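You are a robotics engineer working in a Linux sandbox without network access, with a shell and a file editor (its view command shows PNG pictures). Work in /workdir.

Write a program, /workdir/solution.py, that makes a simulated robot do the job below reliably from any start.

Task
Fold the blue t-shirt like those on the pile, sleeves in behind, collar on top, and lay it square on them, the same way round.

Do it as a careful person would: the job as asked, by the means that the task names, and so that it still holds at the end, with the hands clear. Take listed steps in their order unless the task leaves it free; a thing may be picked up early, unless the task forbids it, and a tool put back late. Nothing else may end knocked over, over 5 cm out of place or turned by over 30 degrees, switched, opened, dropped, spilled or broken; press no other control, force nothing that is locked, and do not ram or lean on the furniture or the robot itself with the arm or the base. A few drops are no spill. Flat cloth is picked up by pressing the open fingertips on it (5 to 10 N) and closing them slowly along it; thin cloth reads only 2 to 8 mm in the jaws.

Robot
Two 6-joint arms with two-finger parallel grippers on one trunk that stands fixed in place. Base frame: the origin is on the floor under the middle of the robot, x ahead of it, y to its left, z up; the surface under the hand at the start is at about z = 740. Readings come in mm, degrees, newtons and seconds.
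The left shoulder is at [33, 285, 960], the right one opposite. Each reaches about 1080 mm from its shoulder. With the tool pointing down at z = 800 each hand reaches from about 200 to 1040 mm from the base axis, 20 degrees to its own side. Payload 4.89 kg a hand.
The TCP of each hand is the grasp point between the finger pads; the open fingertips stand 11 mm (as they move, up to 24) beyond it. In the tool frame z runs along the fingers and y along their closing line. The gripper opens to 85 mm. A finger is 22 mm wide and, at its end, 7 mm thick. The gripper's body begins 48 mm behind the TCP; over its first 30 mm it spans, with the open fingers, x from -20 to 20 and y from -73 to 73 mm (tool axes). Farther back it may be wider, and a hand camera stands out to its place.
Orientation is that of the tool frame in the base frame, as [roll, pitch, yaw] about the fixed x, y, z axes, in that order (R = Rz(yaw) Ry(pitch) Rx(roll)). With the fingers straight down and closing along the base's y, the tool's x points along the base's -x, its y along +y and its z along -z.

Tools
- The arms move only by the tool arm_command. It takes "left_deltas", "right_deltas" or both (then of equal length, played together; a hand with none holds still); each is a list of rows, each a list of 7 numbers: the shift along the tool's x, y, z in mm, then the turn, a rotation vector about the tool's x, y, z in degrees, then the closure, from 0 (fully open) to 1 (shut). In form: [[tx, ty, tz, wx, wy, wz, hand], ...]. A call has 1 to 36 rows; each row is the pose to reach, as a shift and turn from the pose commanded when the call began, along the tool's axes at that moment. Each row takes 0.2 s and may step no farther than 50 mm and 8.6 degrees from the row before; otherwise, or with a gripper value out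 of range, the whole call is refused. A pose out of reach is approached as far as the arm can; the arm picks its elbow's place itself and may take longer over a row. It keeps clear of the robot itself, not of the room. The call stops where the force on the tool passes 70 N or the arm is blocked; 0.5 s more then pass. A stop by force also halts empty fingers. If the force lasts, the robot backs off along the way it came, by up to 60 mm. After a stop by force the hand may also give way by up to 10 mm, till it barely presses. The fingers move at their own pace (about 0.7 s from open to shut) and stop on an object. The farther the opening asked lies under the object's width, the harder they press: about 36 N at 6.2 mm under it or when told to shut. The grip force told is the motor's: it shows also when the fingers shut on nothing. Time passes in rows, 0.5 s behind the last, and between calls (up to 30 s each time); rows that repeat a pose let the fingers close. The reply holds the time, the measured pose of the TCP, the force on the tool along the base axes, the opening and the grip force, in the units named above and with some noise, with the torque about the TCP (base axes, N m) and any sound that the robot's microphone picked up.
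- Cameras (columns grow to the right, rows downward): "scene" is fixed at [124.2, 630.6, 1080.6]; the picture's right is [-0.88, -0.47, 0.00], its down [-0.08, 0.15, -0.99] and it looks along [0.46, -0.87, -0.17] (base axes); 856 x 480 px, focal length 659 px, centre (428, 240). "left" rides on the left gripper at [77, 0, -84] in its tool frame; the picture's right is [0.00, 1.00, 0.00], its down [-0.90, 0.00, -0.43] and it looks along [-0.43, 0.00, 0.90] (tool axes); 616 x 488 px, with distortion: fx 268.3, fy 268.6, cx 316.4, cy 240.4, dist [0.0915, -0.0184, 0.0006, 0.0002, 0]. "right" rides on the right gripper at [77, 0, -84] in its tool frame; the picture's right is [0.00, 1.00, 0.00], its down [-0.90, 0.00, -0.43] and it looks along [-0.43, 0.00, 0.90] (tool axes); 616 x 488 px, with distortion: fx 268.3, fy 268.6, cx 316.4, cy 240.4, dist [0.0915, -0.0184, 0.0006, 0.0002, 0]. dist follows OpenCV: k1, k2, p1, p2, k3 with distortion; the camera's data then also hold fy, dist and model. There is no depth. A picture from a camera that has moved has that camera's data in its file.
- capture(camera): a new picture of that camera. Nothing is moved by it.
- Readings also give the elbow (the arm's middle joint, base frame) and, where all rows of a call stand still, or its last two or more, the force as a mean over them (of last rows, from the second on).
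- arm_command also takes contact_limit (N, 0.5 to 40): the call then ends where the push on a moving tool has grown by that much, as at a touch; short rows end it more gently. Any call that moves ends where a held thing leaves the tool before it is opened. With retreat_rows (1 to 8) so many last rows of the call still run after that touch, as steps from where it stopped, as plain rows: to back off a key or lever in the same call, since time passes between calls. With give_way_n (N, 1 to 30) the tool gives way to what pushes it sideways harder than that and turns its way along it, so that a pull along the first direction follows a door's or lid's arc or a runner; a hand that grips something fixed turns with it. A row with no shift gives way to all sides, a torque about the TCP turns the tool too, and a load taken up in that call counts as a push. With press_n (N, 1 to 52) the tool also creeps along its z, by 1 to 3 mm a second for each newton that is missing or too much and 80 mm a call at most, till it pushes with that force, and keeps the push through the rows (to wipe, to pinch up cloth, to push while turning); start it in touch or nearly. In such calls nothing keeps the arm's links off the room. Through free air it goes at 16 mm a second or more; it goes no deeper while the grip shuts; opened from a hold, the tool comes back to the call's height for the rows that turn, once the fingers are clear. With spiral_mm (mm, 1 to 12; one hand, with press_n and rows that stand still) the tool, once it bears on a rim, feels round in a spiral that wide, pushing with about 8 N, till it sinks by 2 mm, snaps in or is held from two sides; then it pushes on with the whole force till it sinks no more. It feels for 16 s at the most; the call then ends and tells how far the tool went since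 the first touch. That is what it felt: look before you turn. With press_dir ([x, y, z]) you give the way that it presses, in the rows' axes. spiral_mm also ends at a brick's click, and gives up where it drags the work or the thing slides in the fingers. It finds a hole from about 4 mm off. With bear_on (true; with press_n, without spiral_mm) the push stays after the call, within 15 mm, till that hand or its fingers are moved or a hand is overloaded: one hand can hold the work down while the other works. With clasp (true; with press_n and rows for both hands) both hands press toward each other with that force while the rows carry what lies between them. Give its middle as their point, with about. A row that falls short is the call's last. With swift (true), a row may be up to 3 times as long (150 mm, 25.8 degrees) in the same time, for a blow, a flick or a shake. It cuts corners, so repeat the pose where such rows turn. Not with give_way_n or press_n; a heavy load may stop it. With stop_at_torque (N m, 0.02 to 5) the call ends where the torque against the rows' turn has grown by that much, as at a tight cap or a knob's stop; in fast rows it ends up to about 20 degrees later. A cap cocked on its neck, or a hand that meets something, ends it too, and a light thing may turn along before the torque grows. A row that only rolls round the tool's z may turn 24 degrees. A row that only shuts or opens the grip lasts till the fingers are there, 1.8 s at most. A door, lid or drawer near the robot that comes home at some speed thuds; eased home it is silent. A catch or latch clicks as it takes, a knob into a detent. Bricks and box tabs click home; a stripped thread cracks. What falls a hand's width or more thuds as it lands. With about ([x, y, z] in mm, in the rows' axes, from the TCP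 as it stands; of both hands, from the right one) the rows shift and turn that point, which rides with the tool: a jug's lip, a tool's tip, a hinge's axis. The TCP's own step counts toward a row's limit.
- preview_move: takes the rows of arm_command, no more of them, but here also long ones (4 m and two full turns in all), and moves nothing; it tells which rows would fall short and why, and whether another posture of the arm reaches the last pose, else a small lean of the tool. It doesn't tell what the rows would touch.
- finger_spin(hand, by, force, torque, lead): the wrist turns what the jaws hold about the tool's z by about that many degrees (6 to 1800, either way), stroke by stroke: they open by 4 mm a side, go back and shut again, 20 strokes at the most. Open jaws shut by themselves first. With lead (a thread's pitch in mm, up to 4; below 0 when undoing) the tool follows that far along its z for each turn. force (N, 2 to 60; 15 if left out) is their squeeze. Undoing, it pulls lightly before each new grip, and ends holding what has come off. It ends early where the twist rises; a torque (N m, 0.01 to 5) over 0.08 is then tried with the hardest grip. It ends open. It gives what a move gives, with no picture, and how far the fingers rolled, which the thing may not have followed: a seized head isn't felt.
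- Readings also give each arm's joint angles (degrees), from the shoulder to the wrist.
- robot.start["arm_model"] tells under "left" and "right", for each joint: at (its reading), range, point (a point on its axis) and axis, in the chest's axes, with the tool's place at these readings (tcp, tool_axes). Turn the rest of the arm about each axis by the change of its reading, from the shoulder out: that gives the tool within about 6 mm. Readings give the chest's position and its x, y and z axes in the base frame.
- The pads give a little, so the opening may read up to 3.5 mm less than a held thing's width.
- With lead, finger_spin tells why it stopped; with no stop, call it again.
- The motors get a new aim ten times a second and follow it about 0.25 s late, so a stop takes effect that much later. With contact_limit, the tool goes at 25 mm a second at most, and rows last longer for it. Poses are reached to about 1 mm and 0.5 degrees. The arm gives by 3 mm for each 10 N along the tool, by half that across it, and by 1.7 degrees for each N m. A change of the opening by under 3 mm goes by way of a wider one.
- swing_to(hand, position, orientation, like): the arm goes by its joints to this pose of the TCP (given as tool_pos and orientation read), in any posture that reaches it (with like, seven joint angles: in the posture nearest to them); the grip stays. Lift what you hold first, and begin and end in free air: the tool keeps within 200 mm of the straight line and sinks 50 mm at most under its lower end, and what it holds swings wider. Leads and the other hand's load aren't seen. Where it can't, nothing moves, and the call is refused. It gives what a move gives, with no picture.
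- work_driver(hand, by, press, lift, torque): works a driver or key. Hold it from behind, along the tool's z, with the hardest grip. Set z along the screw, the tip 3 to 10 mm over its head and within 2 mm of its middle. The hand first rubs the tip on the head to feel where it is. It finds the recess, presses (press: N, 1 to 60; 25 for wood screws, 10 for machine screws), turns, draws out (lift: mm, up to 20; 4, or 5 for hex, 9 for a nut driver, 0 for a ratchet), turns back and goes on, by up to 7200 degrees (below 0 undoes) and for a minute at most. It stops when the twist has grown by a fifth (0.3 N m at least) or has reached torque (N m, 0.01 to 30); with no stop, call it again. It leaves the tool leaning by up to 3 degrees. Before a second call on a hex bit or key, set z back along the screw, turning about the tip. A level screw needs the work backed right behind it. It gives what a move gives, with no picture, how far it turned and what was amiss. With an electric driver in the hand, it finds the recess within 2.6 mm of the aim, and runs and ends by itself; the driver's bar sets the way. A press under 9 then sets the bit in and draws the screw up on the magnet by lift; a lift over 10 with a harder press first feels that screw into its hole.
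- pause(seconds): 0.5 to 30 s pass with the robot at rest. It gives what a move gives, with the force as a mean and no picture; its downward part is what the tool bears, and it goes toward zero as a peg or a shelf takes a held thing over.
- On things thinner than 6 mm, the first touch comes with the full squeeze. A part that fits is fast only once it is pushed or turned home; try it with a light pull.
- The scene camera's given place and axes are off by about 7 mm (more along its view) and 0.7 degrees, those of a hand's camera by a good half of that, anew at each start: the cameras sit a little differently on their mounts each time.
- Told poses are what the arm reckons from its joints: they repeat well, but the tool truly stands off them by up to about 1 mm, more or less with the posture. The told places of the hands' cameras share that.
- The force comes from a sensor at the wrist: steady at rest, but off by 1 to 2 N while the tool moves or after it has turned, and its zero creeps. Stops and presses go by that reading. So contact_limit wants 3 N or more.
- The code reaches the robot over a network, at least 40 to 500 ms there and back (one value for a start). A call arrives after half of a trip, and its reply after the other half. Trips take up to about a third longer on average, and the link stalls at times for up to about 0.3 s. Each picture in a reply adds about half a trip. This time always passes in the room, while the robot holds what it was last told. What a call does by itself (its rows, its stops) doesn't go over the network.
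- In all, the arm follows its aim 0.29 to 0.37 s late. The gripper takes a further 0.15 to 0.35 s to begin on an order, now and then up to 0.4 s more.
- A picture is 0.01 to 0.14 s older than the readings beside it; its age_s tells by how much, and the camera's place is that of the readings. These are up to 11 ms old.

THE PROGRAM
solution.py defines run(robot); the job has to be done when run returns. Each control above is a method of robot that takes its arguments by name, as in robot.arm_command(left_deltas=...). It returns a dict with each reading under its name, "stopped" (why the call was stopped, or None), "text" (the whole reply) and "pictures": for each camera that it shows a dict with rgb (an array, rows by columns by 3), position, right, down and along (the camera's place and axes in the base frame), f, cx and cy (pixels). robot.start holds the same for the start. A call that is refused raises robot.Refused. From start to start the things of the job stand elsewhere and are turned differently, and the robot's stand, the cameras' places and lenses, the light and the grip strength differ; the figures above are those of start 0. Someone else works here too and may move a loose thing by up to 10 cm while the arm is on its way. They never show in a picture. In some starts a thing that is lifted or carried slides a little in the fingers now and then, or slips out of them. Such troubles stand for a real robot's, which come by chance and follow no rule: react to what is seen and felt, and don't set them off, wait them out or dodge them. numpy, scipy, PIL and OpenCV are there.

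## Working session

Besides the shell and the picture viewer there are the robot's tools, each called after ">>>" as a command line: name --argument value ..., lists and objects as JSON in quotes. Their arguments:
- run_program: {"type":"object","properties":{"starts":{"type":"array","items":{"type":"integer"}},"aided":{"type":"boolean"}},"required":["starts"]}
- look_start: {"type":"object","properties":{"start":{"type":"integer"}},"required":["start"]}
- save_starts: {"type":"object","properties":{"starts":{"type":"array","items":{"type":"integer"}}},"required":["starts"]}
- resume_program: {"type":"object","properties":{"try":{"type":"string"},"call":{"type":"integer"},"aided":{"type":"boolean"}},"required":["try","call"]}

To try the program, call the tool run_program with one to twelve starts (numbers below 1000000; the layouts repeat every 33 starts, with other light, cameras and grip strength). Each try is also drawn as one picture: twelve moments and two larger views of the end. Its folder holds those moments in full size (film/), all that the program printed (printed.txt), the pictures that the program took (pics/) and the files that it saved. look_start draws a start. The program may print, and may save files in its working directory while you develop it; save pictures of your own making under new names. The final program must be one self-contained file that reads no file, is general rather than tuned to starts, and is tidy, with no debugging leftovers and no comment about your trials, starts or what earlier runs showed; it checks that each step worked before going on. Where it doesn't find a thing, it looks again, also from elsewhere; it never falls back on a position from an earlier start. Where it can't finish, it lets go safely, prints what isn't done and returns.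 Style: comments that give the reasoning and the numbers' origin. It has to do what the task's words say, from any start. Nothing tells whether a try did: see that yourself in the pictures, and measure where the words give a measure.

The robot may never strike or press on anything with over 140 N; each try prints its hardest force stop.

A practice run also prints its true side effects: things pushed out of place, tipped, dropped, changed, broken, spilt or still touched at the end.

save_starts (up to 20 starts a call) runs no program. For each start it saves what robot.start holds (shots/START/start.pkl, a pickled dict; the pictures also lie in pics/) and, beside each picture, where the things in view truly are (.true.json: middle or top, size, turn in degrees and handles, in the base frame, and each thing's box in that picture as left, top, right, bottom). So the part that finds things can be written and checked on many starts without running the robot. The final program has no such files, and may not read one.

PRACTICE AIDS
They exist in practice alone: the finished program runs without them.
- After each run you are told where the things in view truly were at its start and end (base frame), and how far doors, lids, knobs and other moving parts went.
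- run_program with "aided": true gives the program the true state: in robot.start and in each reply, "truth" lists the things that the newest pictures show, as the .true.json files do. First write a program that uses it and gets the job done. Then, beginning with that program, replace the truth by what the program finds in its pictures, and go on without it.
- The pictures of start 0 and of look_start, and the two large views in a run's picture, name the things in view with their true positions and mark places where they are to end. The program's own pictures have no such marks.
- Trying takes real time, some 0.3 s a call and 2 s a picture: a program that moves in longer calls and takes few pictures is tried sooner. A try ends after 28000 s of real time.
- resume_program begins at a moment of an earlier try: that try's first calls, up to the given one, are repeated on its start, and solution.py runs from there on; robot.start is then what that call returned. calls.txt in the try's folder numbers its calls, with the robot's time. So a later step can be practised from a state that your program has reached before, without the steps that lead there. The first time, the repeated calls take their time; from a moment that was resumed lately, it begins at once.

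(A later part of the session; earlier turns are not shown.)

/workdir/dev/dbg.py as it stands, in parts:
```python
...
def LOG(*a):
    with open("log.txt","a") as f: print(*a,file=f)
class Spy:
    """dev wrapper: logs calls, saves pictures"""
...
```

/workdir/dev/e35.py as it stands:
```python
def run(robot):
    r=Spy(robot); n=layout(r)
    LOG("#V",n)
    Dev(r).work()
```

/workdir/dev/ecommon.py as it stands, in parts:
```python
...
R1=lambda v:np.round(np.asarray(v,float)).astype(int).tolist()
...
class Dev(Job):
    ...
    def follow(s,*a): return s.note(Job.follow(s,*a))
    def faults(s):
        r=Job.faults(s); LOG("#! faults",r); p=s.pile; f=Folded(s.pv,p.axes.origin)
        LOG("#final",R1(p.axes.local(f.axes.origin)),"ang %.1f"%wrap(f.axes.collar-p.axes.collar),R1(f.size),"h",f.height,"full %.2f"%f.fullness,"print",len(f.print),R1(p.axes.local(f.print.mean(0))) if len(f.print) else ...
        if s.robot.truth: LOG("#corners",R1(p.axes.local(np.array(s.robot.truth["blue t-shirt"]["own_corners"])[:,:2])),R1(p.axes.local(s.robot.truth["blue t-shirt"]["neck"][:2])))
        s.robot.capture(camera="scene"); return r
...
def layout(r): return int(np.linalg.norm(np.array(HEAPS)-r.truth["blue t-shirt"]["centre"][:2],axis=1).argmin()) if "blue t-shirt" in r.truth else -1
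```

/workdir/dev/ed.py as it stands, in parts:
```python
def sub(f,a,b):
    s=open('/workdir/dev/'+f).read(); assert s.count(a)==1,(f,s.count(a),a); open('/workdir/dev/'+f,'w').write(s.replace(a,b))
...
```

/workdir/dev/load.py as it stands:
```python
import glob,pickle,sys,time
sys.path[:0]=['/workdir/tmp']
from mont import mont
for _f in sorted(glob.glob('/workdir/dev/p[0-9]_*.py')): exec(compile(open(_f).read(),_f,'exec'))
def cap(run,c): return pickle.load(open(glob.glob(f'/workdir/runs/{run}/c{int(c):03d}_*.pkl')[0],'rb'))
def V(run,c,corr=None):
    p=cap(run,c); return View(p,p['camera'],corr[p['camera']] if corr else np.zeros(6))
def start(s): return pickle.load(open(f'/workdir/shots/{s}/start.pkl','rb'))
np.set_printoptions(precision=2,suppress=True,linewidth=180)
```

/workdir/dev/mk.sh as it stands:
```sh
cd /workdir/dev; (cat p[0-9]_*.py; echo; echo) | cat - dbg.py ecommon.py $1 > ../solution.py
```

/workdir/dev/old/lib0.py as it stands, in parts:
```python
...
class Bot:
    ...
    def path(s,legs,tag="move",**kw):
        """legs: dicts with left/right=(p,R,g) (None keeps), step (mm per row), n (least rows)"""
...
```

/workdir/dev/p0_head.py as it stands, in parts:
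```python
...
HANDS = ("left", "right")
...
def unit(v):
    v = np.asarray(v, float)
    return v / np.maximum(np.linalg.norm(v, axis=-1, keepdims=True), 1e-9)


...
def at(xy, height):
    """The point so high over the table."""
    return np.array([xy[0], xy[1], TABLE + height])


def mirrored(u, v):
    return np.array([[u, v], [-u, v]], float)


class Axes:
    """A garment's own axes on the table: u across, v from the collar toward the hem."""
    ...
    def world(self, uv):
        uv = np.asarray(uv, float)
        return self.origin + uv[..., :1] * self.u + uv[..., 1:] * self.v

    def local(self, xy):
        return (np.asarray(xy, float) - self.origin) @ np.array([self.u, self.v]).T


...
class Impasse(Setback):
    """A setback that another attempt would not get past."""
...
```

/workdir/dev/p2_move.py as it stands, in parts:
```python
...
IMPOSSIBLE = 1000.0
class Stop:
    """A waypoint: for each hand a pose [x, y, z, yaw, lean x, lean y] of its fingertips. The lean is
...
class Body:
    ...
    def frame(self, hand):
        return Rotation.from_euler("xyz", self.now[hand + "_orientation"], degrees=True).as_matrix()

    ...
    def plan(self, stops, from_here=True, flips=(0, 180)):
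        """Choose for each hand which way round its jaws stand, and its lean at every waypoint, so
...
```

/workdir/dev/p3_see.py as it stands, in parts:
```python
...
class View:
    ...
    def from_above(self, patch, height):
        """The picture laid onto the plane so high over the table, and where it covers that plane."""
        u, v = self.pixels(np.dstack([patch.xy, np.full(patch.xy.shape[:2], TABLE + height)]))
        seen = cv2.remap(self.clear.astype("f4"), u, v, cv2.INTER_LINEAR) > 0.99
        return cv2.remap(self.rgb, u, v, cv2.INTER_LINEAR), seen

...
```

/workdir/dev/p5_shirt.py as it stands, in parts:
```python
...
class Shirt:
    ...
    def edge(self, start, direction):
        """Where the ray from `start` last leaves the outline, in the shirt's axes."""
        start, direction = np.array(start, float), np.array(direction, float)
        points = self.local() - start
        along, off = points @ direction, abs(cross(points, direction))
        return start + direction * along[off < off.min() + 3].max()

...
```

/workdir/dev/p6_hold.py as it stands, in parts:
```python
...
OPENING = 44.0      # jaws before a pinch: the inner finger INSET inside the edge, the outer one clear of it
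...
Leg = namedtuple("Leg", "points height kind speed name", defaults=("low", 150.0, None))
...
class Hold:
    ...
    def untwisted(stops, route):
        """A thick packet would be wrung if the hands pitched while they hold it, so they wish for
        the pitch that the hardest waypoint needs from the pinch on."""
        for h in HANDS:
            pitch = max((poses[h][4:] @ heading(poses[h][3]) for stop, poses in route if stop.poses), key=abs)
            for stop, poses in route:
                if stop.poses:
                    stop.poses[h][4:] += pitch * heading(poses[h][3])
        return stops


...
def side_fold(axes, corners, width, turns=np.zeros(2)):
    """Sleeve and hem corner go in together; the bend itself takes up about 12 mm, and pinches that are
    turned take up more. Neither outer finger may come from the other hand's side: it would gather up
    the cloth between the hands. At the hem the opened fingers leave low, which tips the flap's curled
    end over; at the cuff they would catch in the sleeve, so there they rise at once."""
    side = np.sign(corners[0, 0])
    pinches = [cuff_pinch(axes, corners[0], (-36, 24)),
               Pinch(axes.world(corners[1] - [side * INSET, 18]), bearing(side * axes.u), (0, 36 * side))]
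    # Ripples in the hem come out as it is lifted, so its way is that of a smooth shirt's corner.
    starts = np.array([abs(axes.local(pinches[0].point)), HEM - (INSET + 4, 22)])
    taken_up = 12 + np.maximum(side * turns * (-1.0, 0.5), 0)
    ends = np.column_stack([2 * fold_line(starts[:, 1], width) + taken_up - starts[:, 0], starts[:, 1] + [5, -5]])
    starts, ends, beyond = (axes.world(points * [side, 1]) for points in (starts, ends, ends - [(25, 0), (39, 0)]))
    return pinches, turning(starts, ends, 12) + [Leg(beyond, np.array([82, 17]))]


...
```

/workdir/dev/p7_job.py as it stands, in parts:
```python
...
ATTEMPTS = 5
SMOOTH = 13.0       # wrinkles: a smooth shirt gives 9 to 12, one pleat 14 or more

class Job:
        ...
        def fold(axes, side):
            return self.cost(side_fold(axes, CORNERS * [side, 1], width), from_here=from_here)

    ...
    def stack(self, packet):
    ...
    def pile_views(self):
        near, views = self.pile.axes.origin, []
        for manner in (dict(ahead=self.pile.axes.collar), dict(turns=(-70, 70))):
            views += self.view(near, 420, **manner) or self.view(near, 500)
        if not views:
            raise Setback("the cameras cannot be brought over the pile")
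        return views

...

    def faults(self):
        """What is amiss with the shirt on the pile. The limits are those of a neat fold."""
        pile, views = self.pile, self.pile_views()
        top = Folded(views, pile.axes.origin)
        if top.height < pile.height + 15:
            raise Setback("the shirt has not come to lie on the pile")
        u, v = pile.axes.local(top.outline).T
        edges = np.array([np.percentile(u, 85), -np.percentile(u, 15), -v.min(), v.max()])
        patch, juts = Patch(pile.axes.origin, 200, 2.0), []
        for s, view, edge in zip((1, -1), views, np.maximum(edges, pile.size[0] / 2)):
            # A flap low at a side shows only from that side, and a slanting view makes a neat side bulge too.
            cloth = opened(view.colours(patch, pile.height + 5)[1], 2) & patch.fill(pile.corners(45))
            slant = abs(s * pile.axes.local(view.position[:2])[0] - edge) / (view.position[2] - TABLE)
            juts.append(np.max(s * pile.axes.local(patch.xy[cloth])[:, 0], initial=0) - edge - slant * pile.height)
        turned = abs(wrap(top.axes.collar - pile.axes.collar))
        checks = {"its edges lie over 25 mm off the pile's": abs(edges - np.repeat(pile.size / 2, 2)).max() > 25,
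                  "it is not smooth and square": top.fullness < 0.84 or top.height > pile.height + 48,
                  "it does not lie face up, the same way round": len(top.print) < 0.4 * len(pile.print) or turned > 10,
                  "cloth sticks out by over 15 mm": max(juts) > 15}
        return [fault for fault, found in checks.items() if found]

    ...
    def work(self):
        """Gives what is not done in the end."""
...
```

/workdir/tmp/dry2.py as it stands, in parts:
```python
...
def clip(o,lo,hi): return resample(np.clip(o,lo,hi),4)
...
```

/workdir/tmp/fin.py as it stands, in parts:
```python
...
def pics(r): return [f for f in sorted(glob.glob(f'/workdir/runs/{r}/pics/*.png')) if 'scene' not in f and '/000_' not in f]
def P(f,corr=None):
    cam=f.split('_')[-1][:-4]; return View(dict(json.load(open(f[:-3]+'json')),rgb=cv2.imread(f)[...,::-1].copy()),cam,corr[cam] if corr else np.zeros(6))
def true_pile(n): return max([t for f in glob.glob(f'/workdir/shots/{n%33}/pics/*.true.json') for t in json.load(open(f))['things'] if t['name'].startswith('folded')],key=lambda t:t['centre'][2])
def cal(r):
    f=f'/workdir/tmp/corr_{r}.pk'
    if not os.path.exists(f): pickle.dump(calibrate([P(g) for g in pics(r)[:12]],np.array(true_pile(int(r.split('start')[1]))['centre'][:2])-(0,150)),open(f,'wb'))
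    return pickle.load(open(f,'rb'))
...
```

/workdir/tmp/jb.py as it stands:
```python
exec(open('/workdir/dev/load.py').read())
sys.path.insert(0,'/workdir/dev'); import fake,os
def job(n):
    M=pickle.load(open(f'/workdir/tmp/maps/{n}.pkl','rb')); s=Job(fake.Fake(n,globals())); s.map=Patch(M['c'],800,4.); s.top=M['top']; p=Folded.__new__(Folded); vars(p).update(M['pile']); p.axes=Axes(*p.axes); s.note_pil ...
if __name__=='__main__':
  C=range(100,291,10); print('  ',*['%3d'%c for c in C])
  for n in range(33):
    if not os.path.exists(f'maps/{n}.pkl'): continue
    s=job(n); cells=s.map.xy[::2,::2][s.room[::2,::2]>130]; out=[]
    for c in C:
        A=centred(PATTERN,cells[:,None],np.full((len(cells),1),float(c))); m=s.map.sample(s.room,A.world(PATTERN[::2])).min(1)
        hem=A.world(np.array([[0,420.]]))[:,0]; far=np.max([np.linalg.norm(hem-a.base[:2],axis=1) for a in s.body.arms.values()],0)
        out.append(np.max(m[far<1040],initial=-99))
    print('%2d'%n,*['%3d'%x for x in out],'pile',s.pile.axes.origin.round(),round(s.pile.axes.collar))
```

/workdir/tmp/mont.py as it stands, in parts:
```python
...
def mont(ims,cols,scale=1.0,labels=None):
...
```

View /workdir/tmp/a.png

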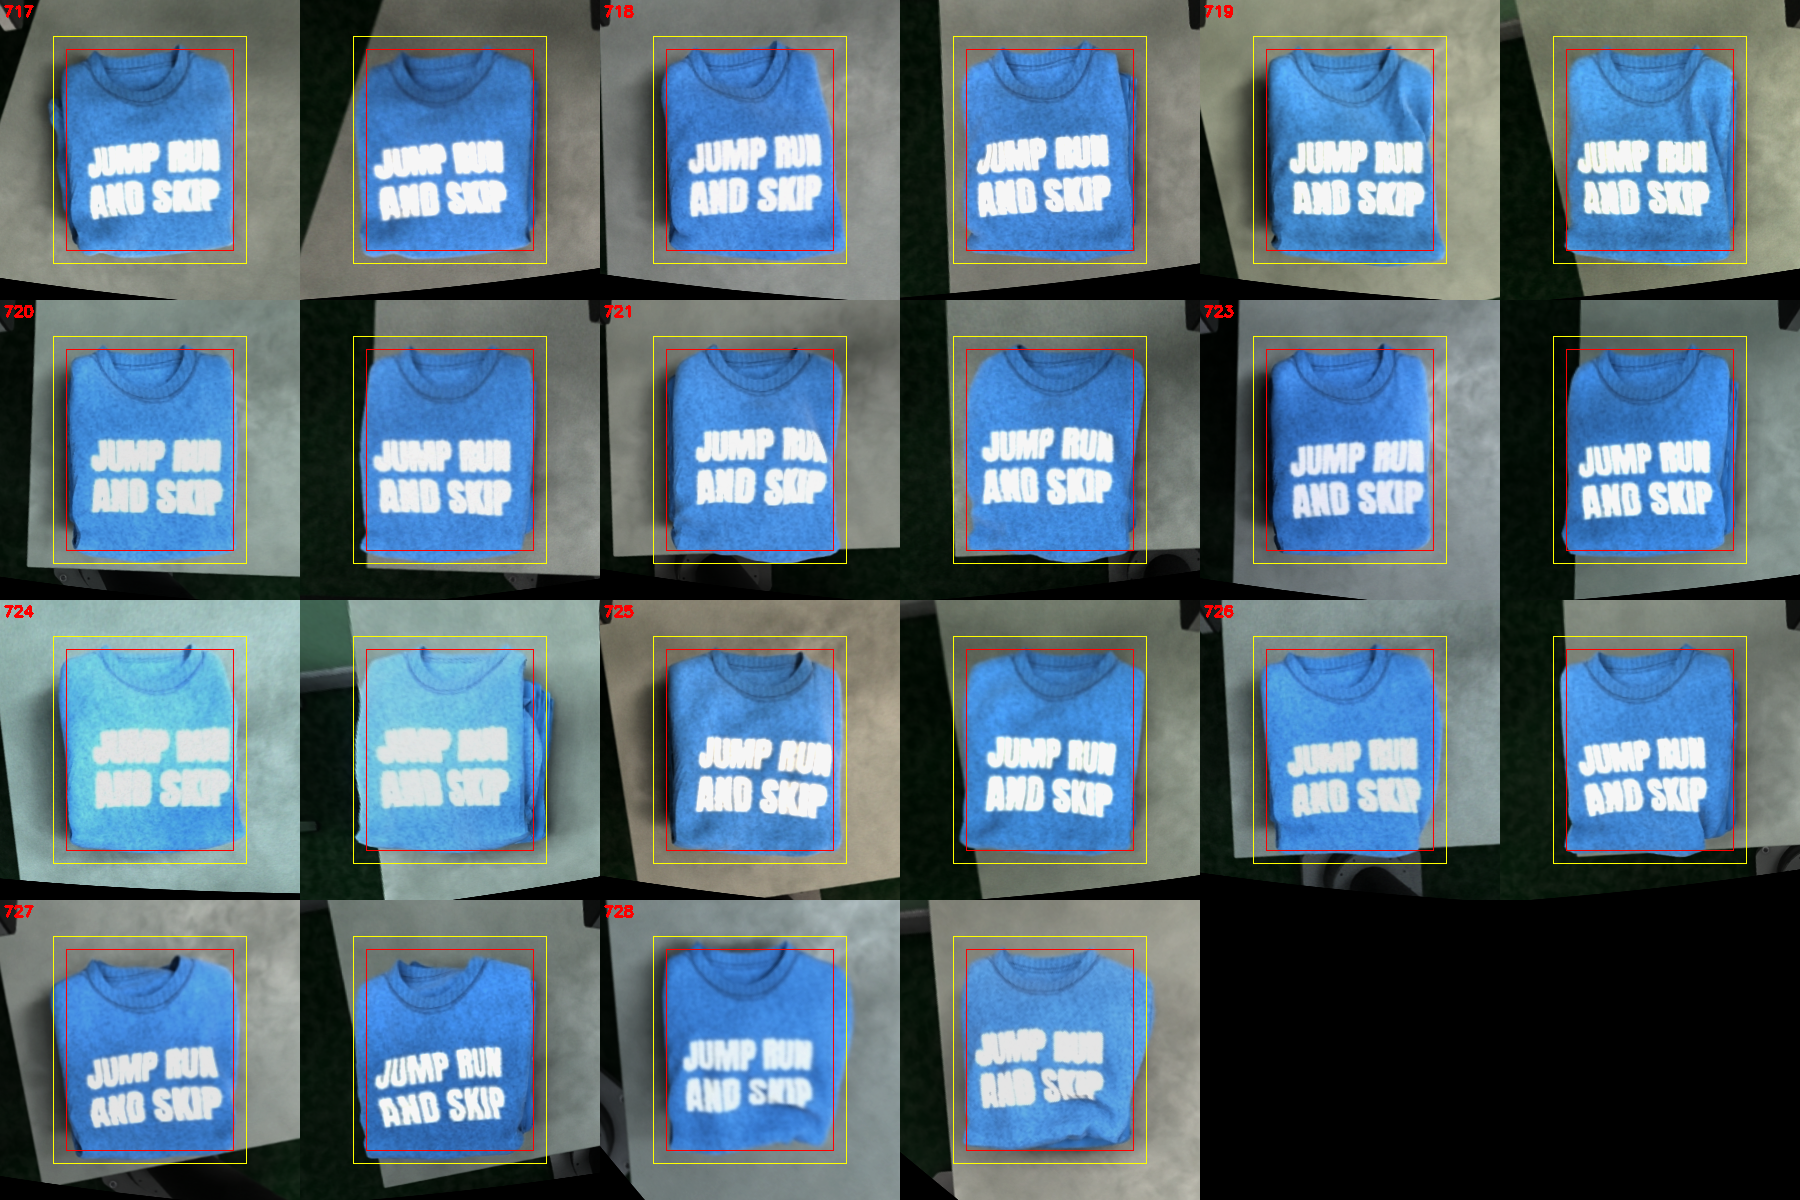

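View /workdir/tmp/b.png

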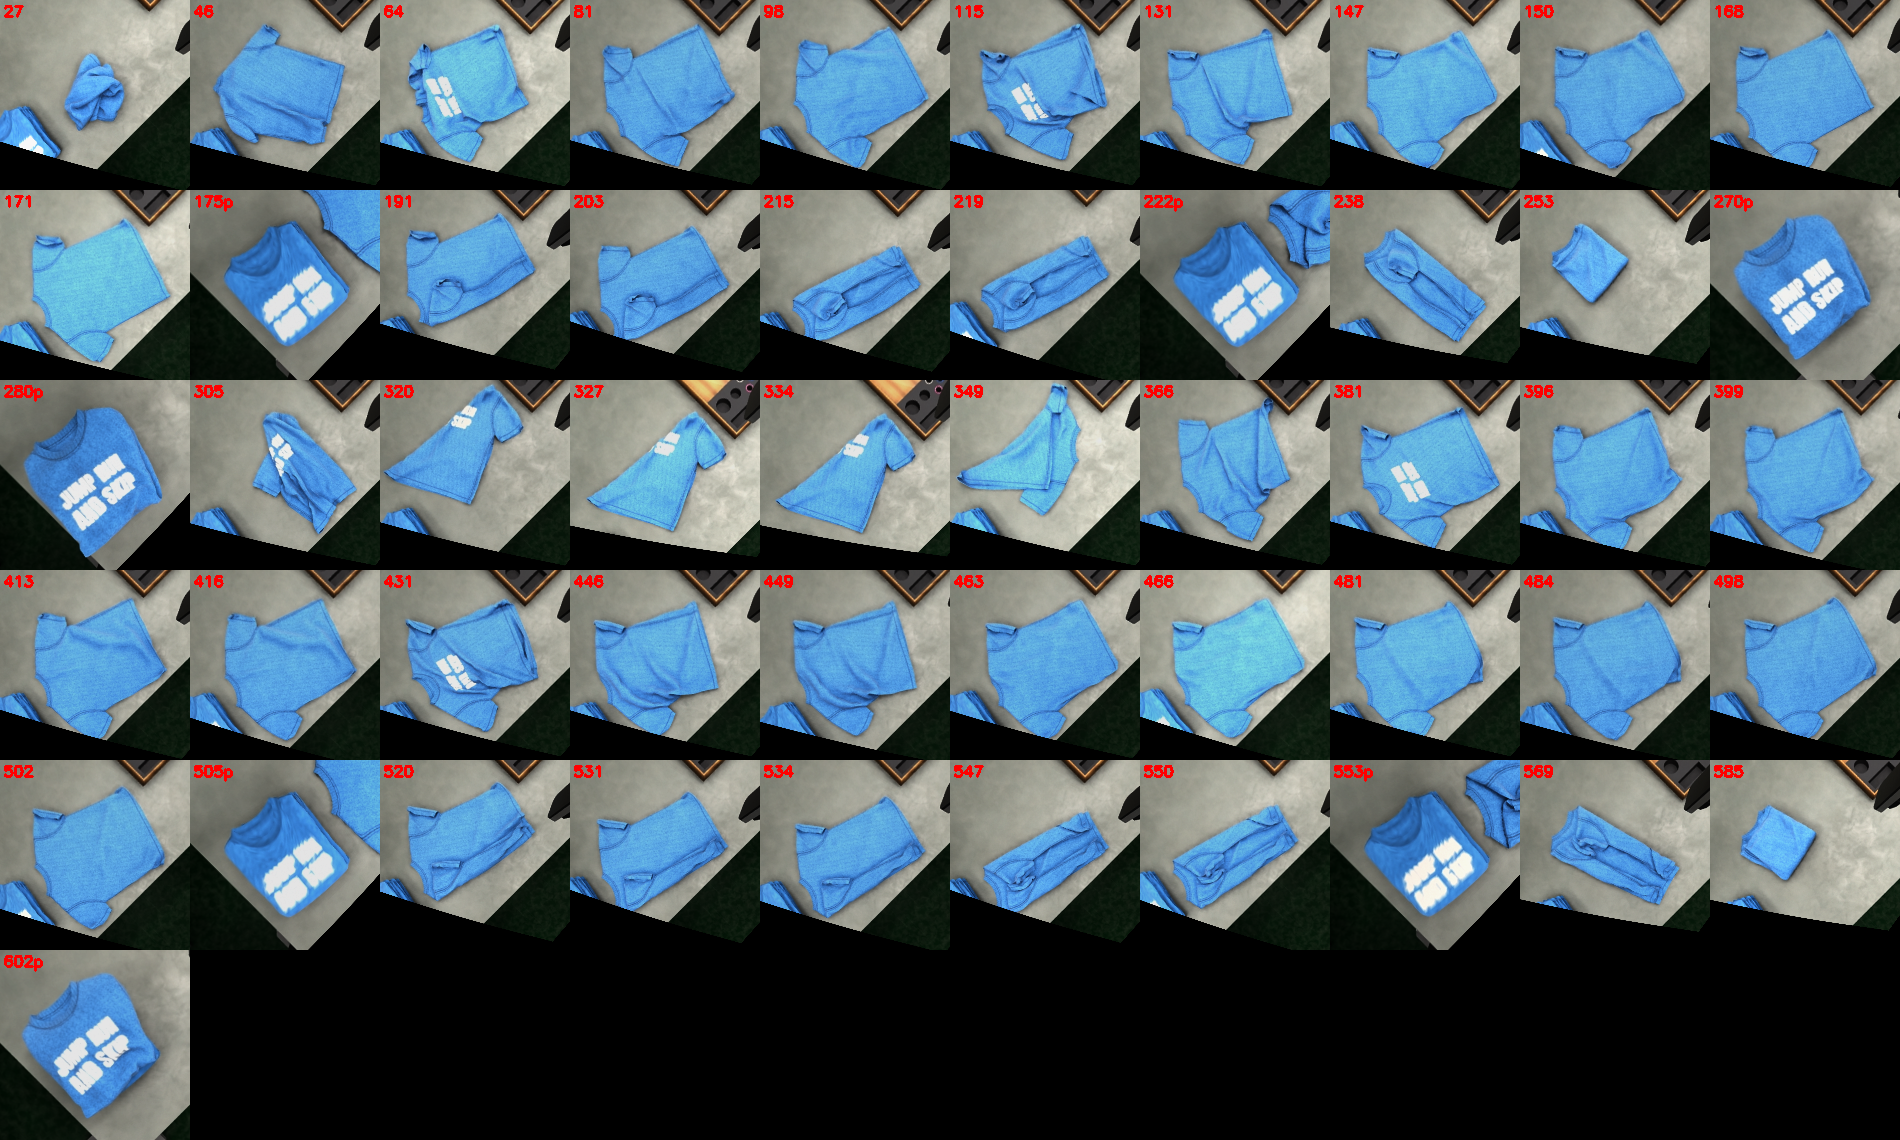

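```bash
cd /workdir/tmp; cat > big.py <<'EOF'
exec(open('/workdir/tmp/fin.py').read().split("if __name__")[0])
px=440
class Q:
    def __init__(s,A,half): t=np.linspace(-half,half,px); s.half=half; s.xy=A.world(np.stack(np.meshgrid(-t,t),-1))
    def px(s,uv): return np.rint((np.array(uv)*[-1,1]/s.half+1)/2*(px-1)).astype('i4')
ims=[];L=[]
for a in sys.argv[1:]:
    r,k,which=a.split(':'); corr=cal(r); t=true_pile(int(r.split('start')[1])); F=pics(r); F=[f for f in F if int(os.path.basename(f)[:3])>=int(k)][:4] if int(k) else F[-4:]
    vs=[P(f,corr) for f in F]; A=Axes(t['centre'][:2],t['yaw']+90); q=Q(A,170)
    for w in which:
        if w=='s':
            c=[]
            for v in vs[:2]: ray=v.axes@unit([0,-.28,1]); c.append((v.position+ray*(740-v.position[2])/ray[2])[:2])
            im=vs[1].from_above(Q(Axes(np.mean(c,0),0),260),6)[0]
        else: im=vs[int(w)].from_above(q,70)[0]
        g=np.percentile(im[...,2],92); im=(np.clip(im/g,0,1.05)**1.8*228).astype('u1')
        if w!='s':
            for g,col in((0,(255,0,0)),(15,(255,255,0))): cv2.polylines(im,[q.px(np.array([(1,1),(1,-1),(-1,-1),(-1,1)])*[94.5+g,114.5+g])],True,col,1)
        ims.append(im[...,::-1].copy()); L.append(a[9:])
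cv2.imwrite('a.png',mont(ims,4,1,L))
EOF
rm -f a.png; ls ../runs/042_start703/pics/*.png | sed 's/.*pics.//' | cut -c1-3 | tr '\n' ' '; python3 big.py 045_start728:219:s 045_start728:270:013 045_start728:550:s 045_start728:0:013 042_start703:0:01 045_start717:0:02
```

```text
000 000 000 001 002 004 005 008 009 013 014 018 019 023 024 027 028 046 047 066 067 069 070 086 087 089 091 107 108 110 111 128 129 131 132 147 148 150 151 166 167 169 170 172 173 176 177 189 190 201 202 214 215 217 218 220 221 232 233 246 247 262 263 265 266 271 272 274 275 293 294 296 297 311 312 330 331 347 348 362 363 377 378 380 381 384 385 387 388 399 400 402 403 414 415 426 427 429 430 432 433 447 448 463 464 466 467 
```

View /workdir/tmp/a.png

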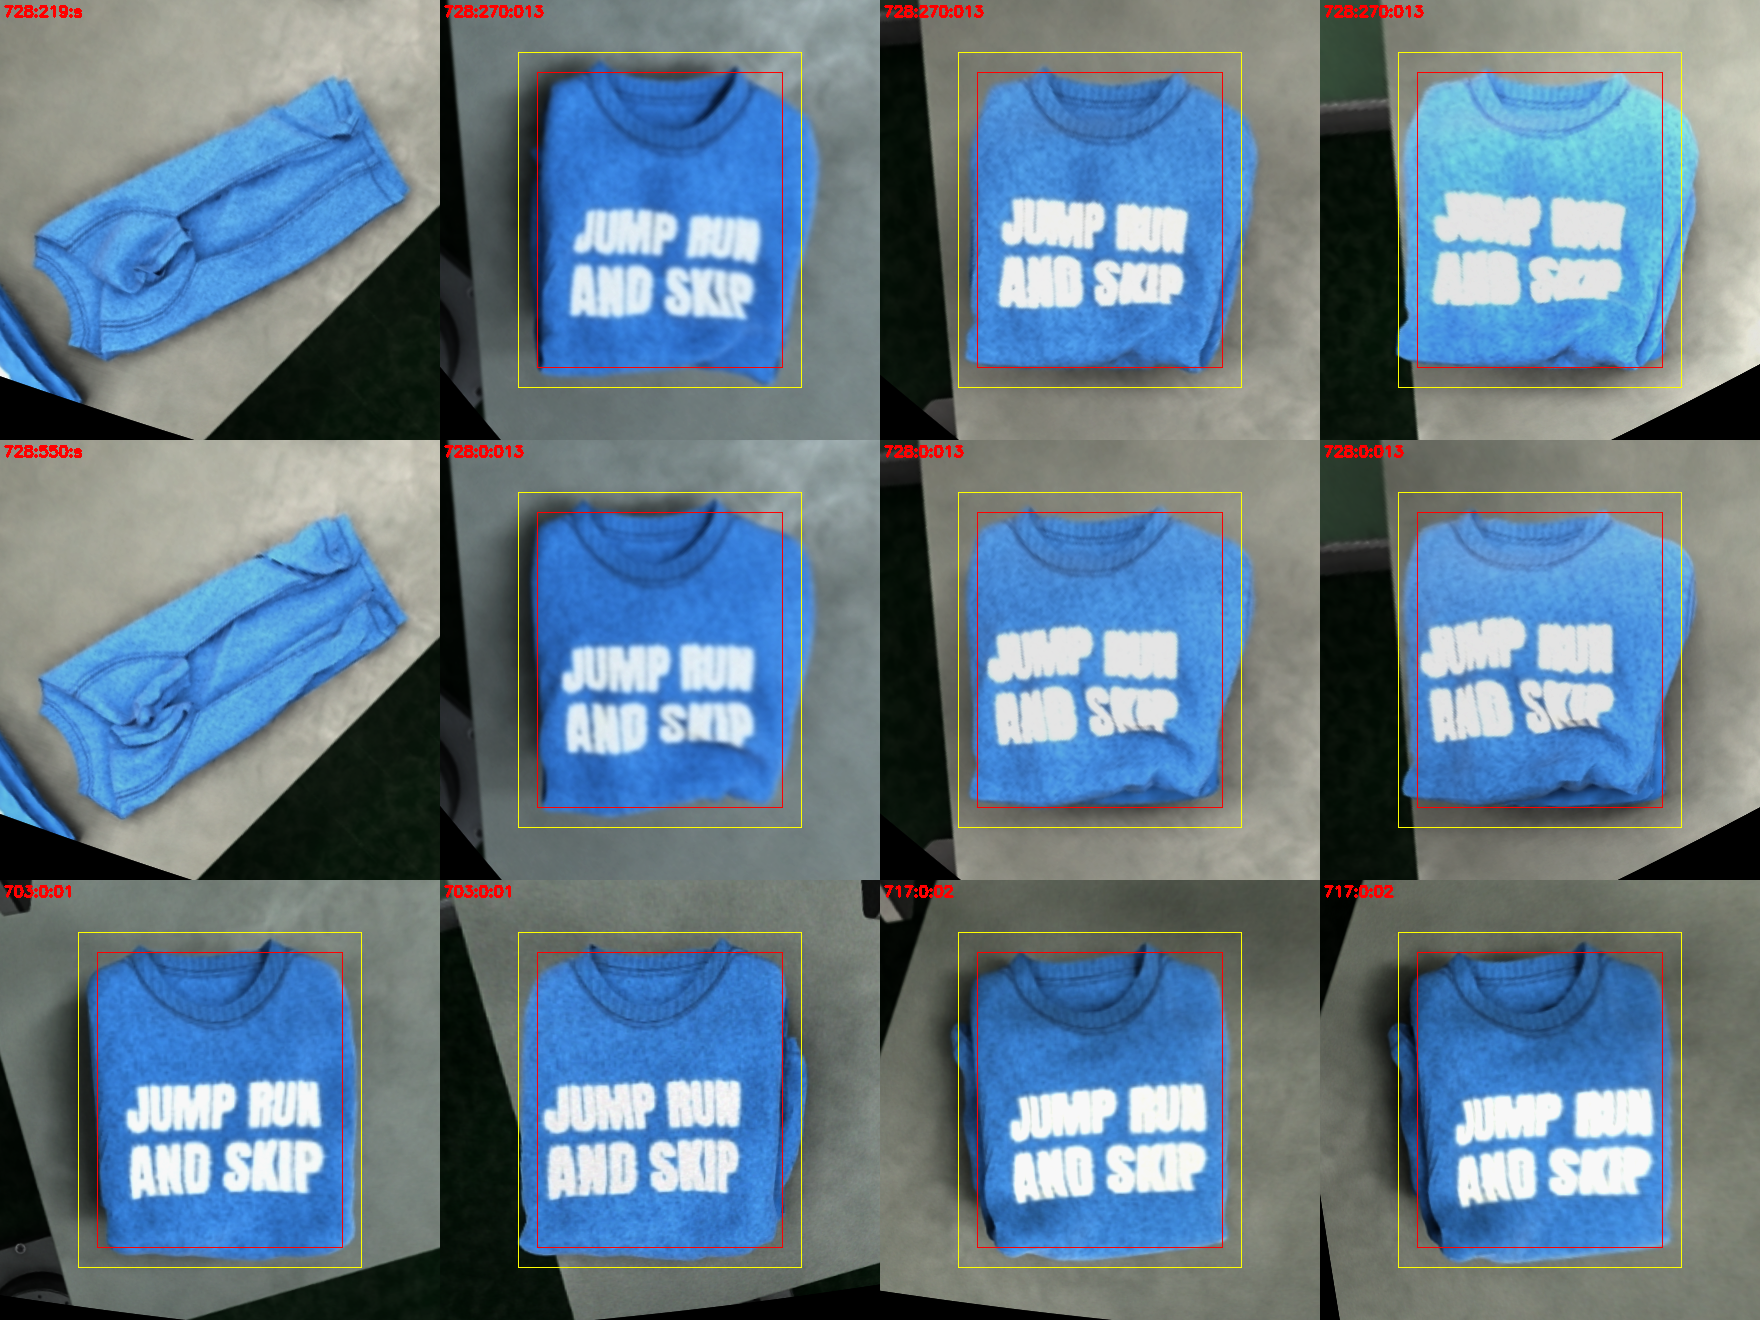

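```bash
cd /workdir/dev; sh mk.sh e35.py; cp ../solution.py /tmp/devsol.py; cd ../tmp; export OMP_NUM_THREADS=1 OPENBLAS_NUM_THREADS=1; (SEED=1 ROUTE=stack python3 dry2.py 2 > /tmp/o2.txt 2>&1 &  SEED=2 ROUTE=stack python3 dry2.py 10 > /tmp/o10.txt 2>&1; wait); cat /workdir/dev/p[0-9]_*.py > /workdir/solution.py; cat /tmp/o2.txt /tmp/o10.txt | cut -c1-200
```

```text
None free [[823, -61, 1046, 5, 14, -23], [870, -330, 1072, 5, 11, 13]]
None free [[826, -76, 1016, 24, 10, -22], [879, -318, 1038, 24, 11, 5]]
None free [[828, -92, 986, 43, 17, -17], [888, -307, 1004, 43, 9, 8]]
None free [[831, -108, 956, 63, 21, -11], [897, -295, 970, 63, 16, 5]]
None free [[834, -124, 926, 82, 22, -15], [907, -284, 936, 82, 12, -2]]
None free [[837, -140, 895, 101, 28, -19], [916, -272, 903, 101, 12, 2]]
None free [[839, -155, 865, 120, 39, -19], [925, -261, 869, 120, 16, -4]]
over pinch [[842, -171, 835, 140, 40, -21], [934, -249, 835, 140, 19, -3]]
down pinch [[842, -171, 751, 140, 34, -16], [934, -249, 747, 140, 16, 0]]
None free [[871, -138, 812, 140, 37, -31], [962, -216, 812, 140, 17, 1]]
None low [[899, -104, 881, 140, 37, -31], [991, -182, 881, 140, 26, -6]]
None free [[933, -65, 924, 140, 37, -31], [1024, -143, 924, 140, 34, 3]]
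None low [[967, -25, 967, 140, 37, -31], [1058, -103, 967, 140, 51, 4]]
hung low [[967, -25, 1042, 140, 37, -31], [1058, -103, 1042, 140, 51, 4]]
None low [[948, -1, 1042, 119, 28, -26], [1005, -107, 1042, 119, 37, 7]]
None low [[933, 16, 1042, 98, 17, -34], [949, -103, 1042, 98, 24, 3]]
None low [[919, 25, 1042, 77, 15, -41], [892, -92, 1042, 77, 23, -6]]
None low [[904, 26, 1042, 56, 9, -50], [836, -73, 1042, 56, 10, -7]]
None low [[884, 21, 1042, 35, 1, -43], [785, -47, 1042, 35, 0, 0]]
None low [[857, 12, 1042, 14, -3, -38], [740, -17, 1042, 14, -3, 12]]
None low [[822, 0, 1042, -7, -5, -36], [703, 15, 1042, -7, 3, 24]]
None low [[780, -10, 1042, -28, -11, -21], [674, 46, 1042, -28, 11, 21]]
above low [[731, -17, 1042, -49, -9, -8], [652, 74, 1042, -49, 27, 23]]
None low [[731, -17, 1002, -49, -18, -16], [652, 74, 1002, -49, 19, 33]]
None low [[717, -29, 966, -49, -18, -16], [639, 62, 966, -49, 19, 33]]
None low [[645, -91, 923, -49, -26, -7], [566, 0, 923, -49, 10, 25]]
None free [[615, -117, 869, -49, -26, -7], [537, -26, 869, -49, 10, 25]]
laid low [[585, -143, 819, -49, -25, 10], [507, -52, 819, -49, 10, 25]]
None low [[560, -164, 831, -49, -25, 10], [482, -73, 831, -49, 10, 25]]
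None low [[541, -180, 901, -49, -26, -7], [463, -89, 901, -49, 10, 25]]
2 130s [732, -109] 120.0 cpu 52.8 15.8 29.0 20.9 8.8 @125 1.8 18.3 @50 36.9 19.3 64.7 t=228.4
None free [[799, 113, 1068, 1, 0, -12], [814, -121, 1068, 20, 7, 15]]
None free [[791, 97, 1035, 2, 12, -12], [822, -108, 1035, 41, 9, 8]]
None free [[784, 82, 1002, 3, 13, -11], [831, -95, 1002, 62, 6, 11]]
None free [[776, 66, 968, 4, 13, -11], [839, -82, 968, 82, 14, 10]]
None free [[769, 50, 935, 5, 13, -11], [847, -70, 935, 103, 12, 3]]
None free [[761, 34, 902, 6, 25, -9], [856, -57, 902, 123, 17, -3]]
None free [[752, 19, 868, 7, 25, -9], [866, -44, 868, 144, 10, -7]]
over pinch [[746, 2, 835, 8, 33, -5], [872, -31, 835, 164, 9, -13]]
down pinch [[746, 2, 751, 8, 37, -5], [872, -31, 747, 164, 9, -13]]
None free [[740, -41, 812, 8, 36, 5], [861, -73, 812, 164, 0, 0]]
None low [[733, -83, 881, 8, 36, 5], [849, -116, 881, 164, 0, 0]]
None free [[719, -133, 924, 8, 36, 5], [835, -166, 924, 164, 0, 0]]
None low [[705, -183, 967, 8, 36, 5], [821, -215, 967, 164, 0, 0]]
hung low [[705, -183, 1045, 8, 36, 5], [821, -215, 1045, 164, 0, 0]]
None free [[693, -111, 1045, 1, 36, 1], [803, -158, 1045, 157, 0, 0]]
None low [[681, -39, 1045, -7, 24, -3], [784, -100, 1045, 149, 0, 0]]
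None free [[671, 33, 1045, -14, 23, -6], [765, -42, 1045, 142, 0, 0]]
None low [[661, 103, 1045, -22, 22, -9], [744, 17, 1045, 134, 0, 0]]
None free [[652, 173, 1045, -29, 21, -12], [723, 77, 1045, 127, 10, 7]]
above low [[643, 243, 1045, -37, 19, -14], [702, 138, 1045, 119, 10, 6]]
None low [[643, 243, 1005, -37, 19, -14], [702, 138, 1005, 119, 10, 6]]
None low [[627, 234, 969, -37, 19, -14], [686, 129, 969, 119, 0, 0]]
None low [[544, 187, 926, -37, 19, -14], [602, 82, 926, 119, 0, 0]]
None free [[509, 168, 872, -37, 19, -14], [568, 63, 872, 119, 0, 0]]
laid low [[475, 149, 821, -37, 19, -14], [534, 44, 817, 119, 0, 0]]
None low [[446, 133, 834, -37, 19, -14], [505, 28, 834, 119, 0, 0]]
None low [[425, 121, 904, -37, 19, -14], [483, 16, 904, 119, 0, 0]]
10 95s [805, -219] 250.0 cpu 39.6 12.3 79.8 2.3 @254 0.5 31.9 47.5 18.7 t=176.0
```

```bash
cd /workdir/tmp; rm -f a.png; ls ../runs/045_start717/pics/*.png | sed 's/.*pics.//' | cut -c1-3 | tr '\n' ' ';  python3 big.py 042_start703:201:s 042_start703:217:s 042_start703:246:s 042_start703:262:1 042_start703:414:s 042_start703:429:s 042_start703:447:s 042_start695:0:1; cp /tmp/devsol.py ../solution.py; SEED=2 ROUTE=turn_over OMP_NUM_THREADS=1 timeout 200 python3 dry2.py 10 | grep -v "None free" | cut -c1-150; cat /workdir/dev/p[0-9]_*.py > /workdir/solution.py
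```

```text
000 000 000 001 002 004 005 008 009 013 014 018 019 023 024 027 028 046 047 065 066 068 069 072 073 075 076 091 092 105 106 109 110 112 113 115 116 128 129 143 144 160 161 164 165 over pinch [[784, 208, 830, 74, 0, 0], [614, -51, 830, 74, 0, 0]]
down pinch [[784, 208, 740, 74, 0, 0], [614, -51, 740, 74, 0, 0]]
None low [[818, 193, 757, 78, 0, 0], [671, -66, 791, 78, 0, 0]]
None low [[838, 187, 778, 87, 0, 0], [736, -83, 849, 87, 0, 0]]
None low [[849, 182, 779, 92, 0, 0], [775, -93, 851, 92, 0, 0]]
None low [[869, 175, 763, 102, 0, 0], [840, -110, 792, 102, 0, 0]]
laid low [[880, 172, 752, 107, 0, 0], [876, -119, 752, 107, 0, 0]]
None low [[917, 161, 757, 104, 0, 0], [900, -126, 822, 104, 0, 0]]
None low [[942, 154, 827, 104, 12, 3], [924, -132, 892, 104, 12, 3]]
over pinch [[1014, 156, 830, -70, 12, -34], [1021, -173, 830, 50, 18, 22]]
down pinch [[1014, 156, 746, -70, 11, -30], [1021, -173, 745, 50, 15, 18]]
None low [[981, 148, 754, -73, 15, -8], [972, -149, 787, 47, 17, 0]]
None low [[965, 151, 770, -82, 12, 2], [914, -132, 839, 38, 9, 7]]
None low [[956, 152, 772, -87, 12, 1], [880, -121, 841, 33, 0, 0]]
None low [[940, 155, 760, -96, 12, -1], [822, -104, 788, 24, 0, 0]]
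laid low [[931, 157, 754, -101, 12, -2], [790, -94, 752, 19, 0, 0]]
None low [[894, 168, 757, -98, 0, 0], [766, -87, 822, 22, 0, 0]]
None low [[870, 174, 827, -98, 0, 0], [742, -80, 892, 22, 0, 0]]
over pinch [[931, 179, 832, -16, 1, -11], [811, 212, 832, 176, 43, -13]]
down pinch [[931, 179, 744, -16, -3, -10], [811, 212, 750, 176, 43, -13]]
None low [[911, 108, 812, -16, 5, -26], [796, 140, 813, 176, 37, 10]]
None low [[886, 17, 894, -15, 5, -26], [771, 50, 894, 177, 37, 10]]
None low [[871, -36, 897, -15, 5, -26], [756, -4, 898, 177, 37, 10]]
None low [[846, -126, 816, -15, 5, -26], [730, -94, 816, 177, 37, 10]]
laid low [[832, -177, 765, -15, 5, -26], [716, -144, 767, 177, 37, 10]]
None low [[826, -201, 830, -15, 5, -26], [710, -169, 830, 177, 37, 10]]
10 88s [805, -219] 250.0 cpu 38.9 12.3 79.8 2.3 @254 0.5 31.9 47.5 18.7 t=176.0
```

View /workdir/tmp/a.png

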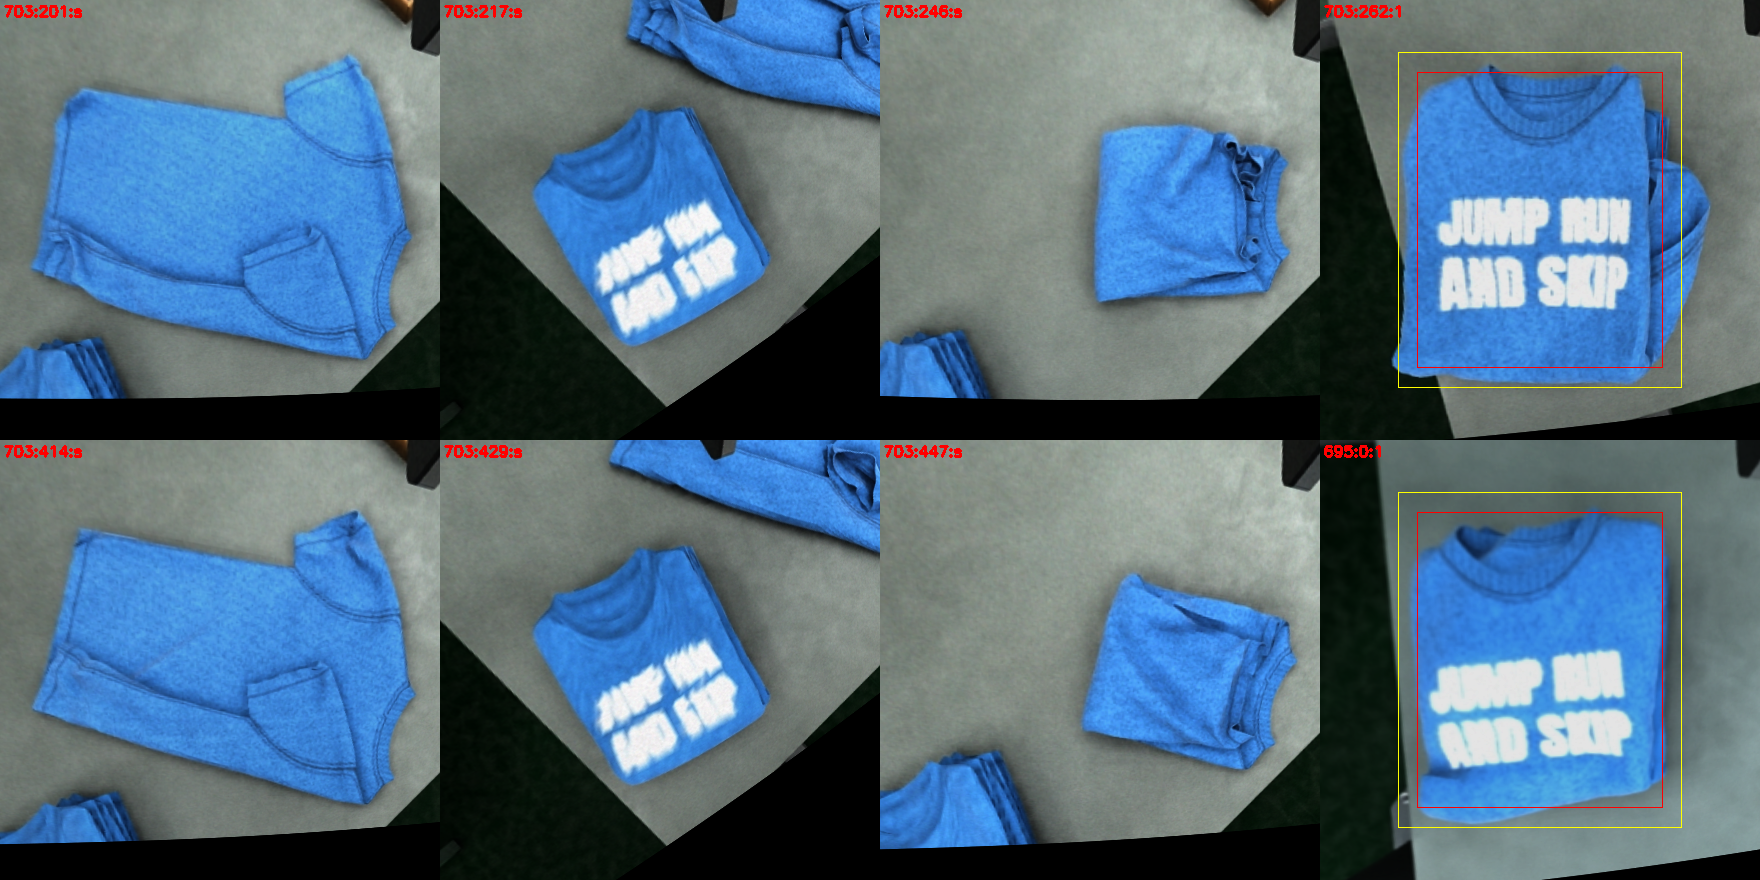

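```bash
cd /workdir/dev
cat > /tmp/e.py <<'EOF'
from ed import sub
sub('p6_hold.py','''[Leg(beyond, np.array([82, 17]))]
''','''[Leg(beyond, np.array([82, 17]))], 0.0, True
''')
sub('p6_hold.py','''        """A thick packet would be wrung if''','''        """Folded cloth would be wrung if''')
sub('p7_job.py','''    def faults(self):
        """What is amiss with the shirt on the pile. The limits are those of a neat fold."""
''','''    def tuck(self, v):
        """Square the top shirt up from both sides at this place along the pile. The fingers' sides come in
        below the pile's top, so that nothing slips under them, and rise over its edge. Tells if they could."""
        body, pile = self.body, self.pile

        def stop(outside, above, speed):
            points = pile.axes.world(mirrored(pile.size[0] / 2 + 11 + outside, v))      # a finger is 22 mm wide
            return Stop({h: np.r_[at(p, pile.height + above + raised), pile.axes.collar + 90, -s * 8 * pile.axes.u]
                         for h, p, s in zip(HANDS, points, (1, -1))}, "pinch", speed)

        raised = 30.0       # planned this much higher, since the planner keeps fingertips away from the pile
        way = [(55, 70, 230), (55, -10, 120), (5, -10, 60), (0, 10, 40), (-8, 10, 30), (25, 10, 60), (40, 90, 150)]
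        cost, route = body.plan([stop(*waypoint) for waypoint in way])
        if cost >= IMPOSSIBLE:
            return False
        for _, poses in route[1 - len(way):]:
            for pose in poses.values():
                pose[2] -= raised
        body.opening = {h: OPENING for h in HANDS}
        self.go(route)
        return True

    def faults(self, tucks=2):
        """What is amiss with the shirt on the pile, once what juts out is tucked in. The limits are those
        of a neat fold."""
''')
sub('p7_job.py','''            juts.append(np.max(s * pile.axes.local(patch.xy[cloth])[:, 0], initial=0) - edge - slant * pile.height)
''','''            juts += list(pile.axes.local(patch.xy[cloth]) * [s, 1] - [edge + slant * pile.height, 0])
        juts = np.array(juts + [(0, 0)])
        jut = juts[:, 0].max()
        if jut > TUCK and tucks and self.tuck(np.median(juts[juts[:, 0] > jut - 3, 1])):
            return self.faults(tucks - 1)
''')
sub('p7_job.py','max(juts) > 15}','jut > 15}')
sub('p7_job.py','''SMOOTH = 13.0 ''','''TUCK = 11.0
SMOOTH = 13.0 ''')
sub('ecommon.py','''    def faults(s):
        r=Job.faults(s); LOG''','''    def tuck(s,v):
        LOG("#tuck",s.robot.n,round(v),"jut %.0f"%_insp.stack()[1].frame.f_locals["jut"],s.corners()); r=Job.tuck(s,v); LOG("#tucked",r); return r
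    def corners(s):
        if not s.robot.truth: return ""
        c=np.array(s.robot.truth["blue t-shirt"]["own_corners"])[:2]; return R1(np.c_[s.pile.axes.local(c[:,:2]),c[:,2]]),s.robot.truth["blue t-shirt"]["top_z"]
    def faults(s,*a):
        r=Job.faults(s,*a)
        if a: return r
        LOG''')
EOF
PYTHONPATH=. python3 /tmp/e.py
cat > e37.py <<'EOF'
TUCK=4.0
class Exp(Dev):
    def faults(s,*a):
        r=Dev.faults(s,*a); return r if a else []
    def tuck(s,v):
        global TUCK; TUCK=9.0
        return Dev.tuck.__get__(s)(v) if (jut:=_insp.stack()[1].frame.f_locals["jut"]) else 0
    def look(s):
        if _time.time()-_T0>1500: raise Impasse("time")
        return Dev.look(s)
def run(robot):
    r=Spy(robot); LOG("#V",layout(r)); Exp(r).work()
EOF
sh mk.sh e37.py; cd ../tmp; cat > tk.py <<'EOF'
from jb import *
exec(open('/workdir/tmp/fin.py').read().split("if __name__")[0].split("\n",2)[2])
for r,k in (('042_start703',262),('042_start703',463),('045_start728',270),('045_start717',160),('045_start724',0),('044_start715',0),('044_start708',0),('044_start706',0),('045_start720',0)):
    n=int(r.split('start')[1]); s=job(n%33); corr=cal(r); F=pics(r); F=[f for f in F if int(os.path.basename(f)[:3])>=k][:4] if k else F[-4:]; vs=[P(f,corr) for f in F]
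    s.pictures=lambda:[1]; Job.pile_views(s); s.pile_views=lambda:vs; TUCK=-1
    go=s.go
    def g(route,*a): print('   ',*[[np.round(p[h]).astype(int).tolist() for h in HANDS] for st,p in route[-5:-4]]); go(route,*a)
    s.go=g
    def tuck(v): import inspect; print(r,k,'v',round(v),'jut',round(inspect.stack()[1].frame.f_locals['jut']),s.pile.height,s.pile.size); x=Job.tuck(s,v if v else -55); print('   ',x); return x
    s.tuck=tuck; print('   ',s.faults(1))
EOF
python3 tk.py; SEED=2 sh dryall.sh 0 23
```

```text
042_start703 262 v -13 jut 31 58 [185.11 220.86]
    [[530, 235, 788, -61, 4, -7], [636, 46, 788, 119, -4, 7]]
    True
    ['cloth sticks out by over 15 mm']
042_start703 463 v -16 jut 15 58 [185.11 220.86]
    [[533, 237, 788, -61, 4, -7], [639, 47, 788, 119, -4, 7]]
    True
    ['cloth sticks out by over 15 mm']
045_start728 270 v -52 jut 17 55 [185.56 224.06]
    [[573, 70, 785, -49, 5, -6], [715, -95, 785, 131, -5, 6]]
    True
    ['cloth sticks out by over 15 mm']
    []
    []
    []
    []
    []
    []
0 13s [687, -271] 280.0 cpu 1.3 1.6 4.1 1.2 1.2 @220 0.9 4.9 8.6 t=159.8
23 31s [701, -401] 270.0 cpu 1.4 4.9 5.9 1.3 5.1 @230 0.8 5.9 7.9 t=165.6
```

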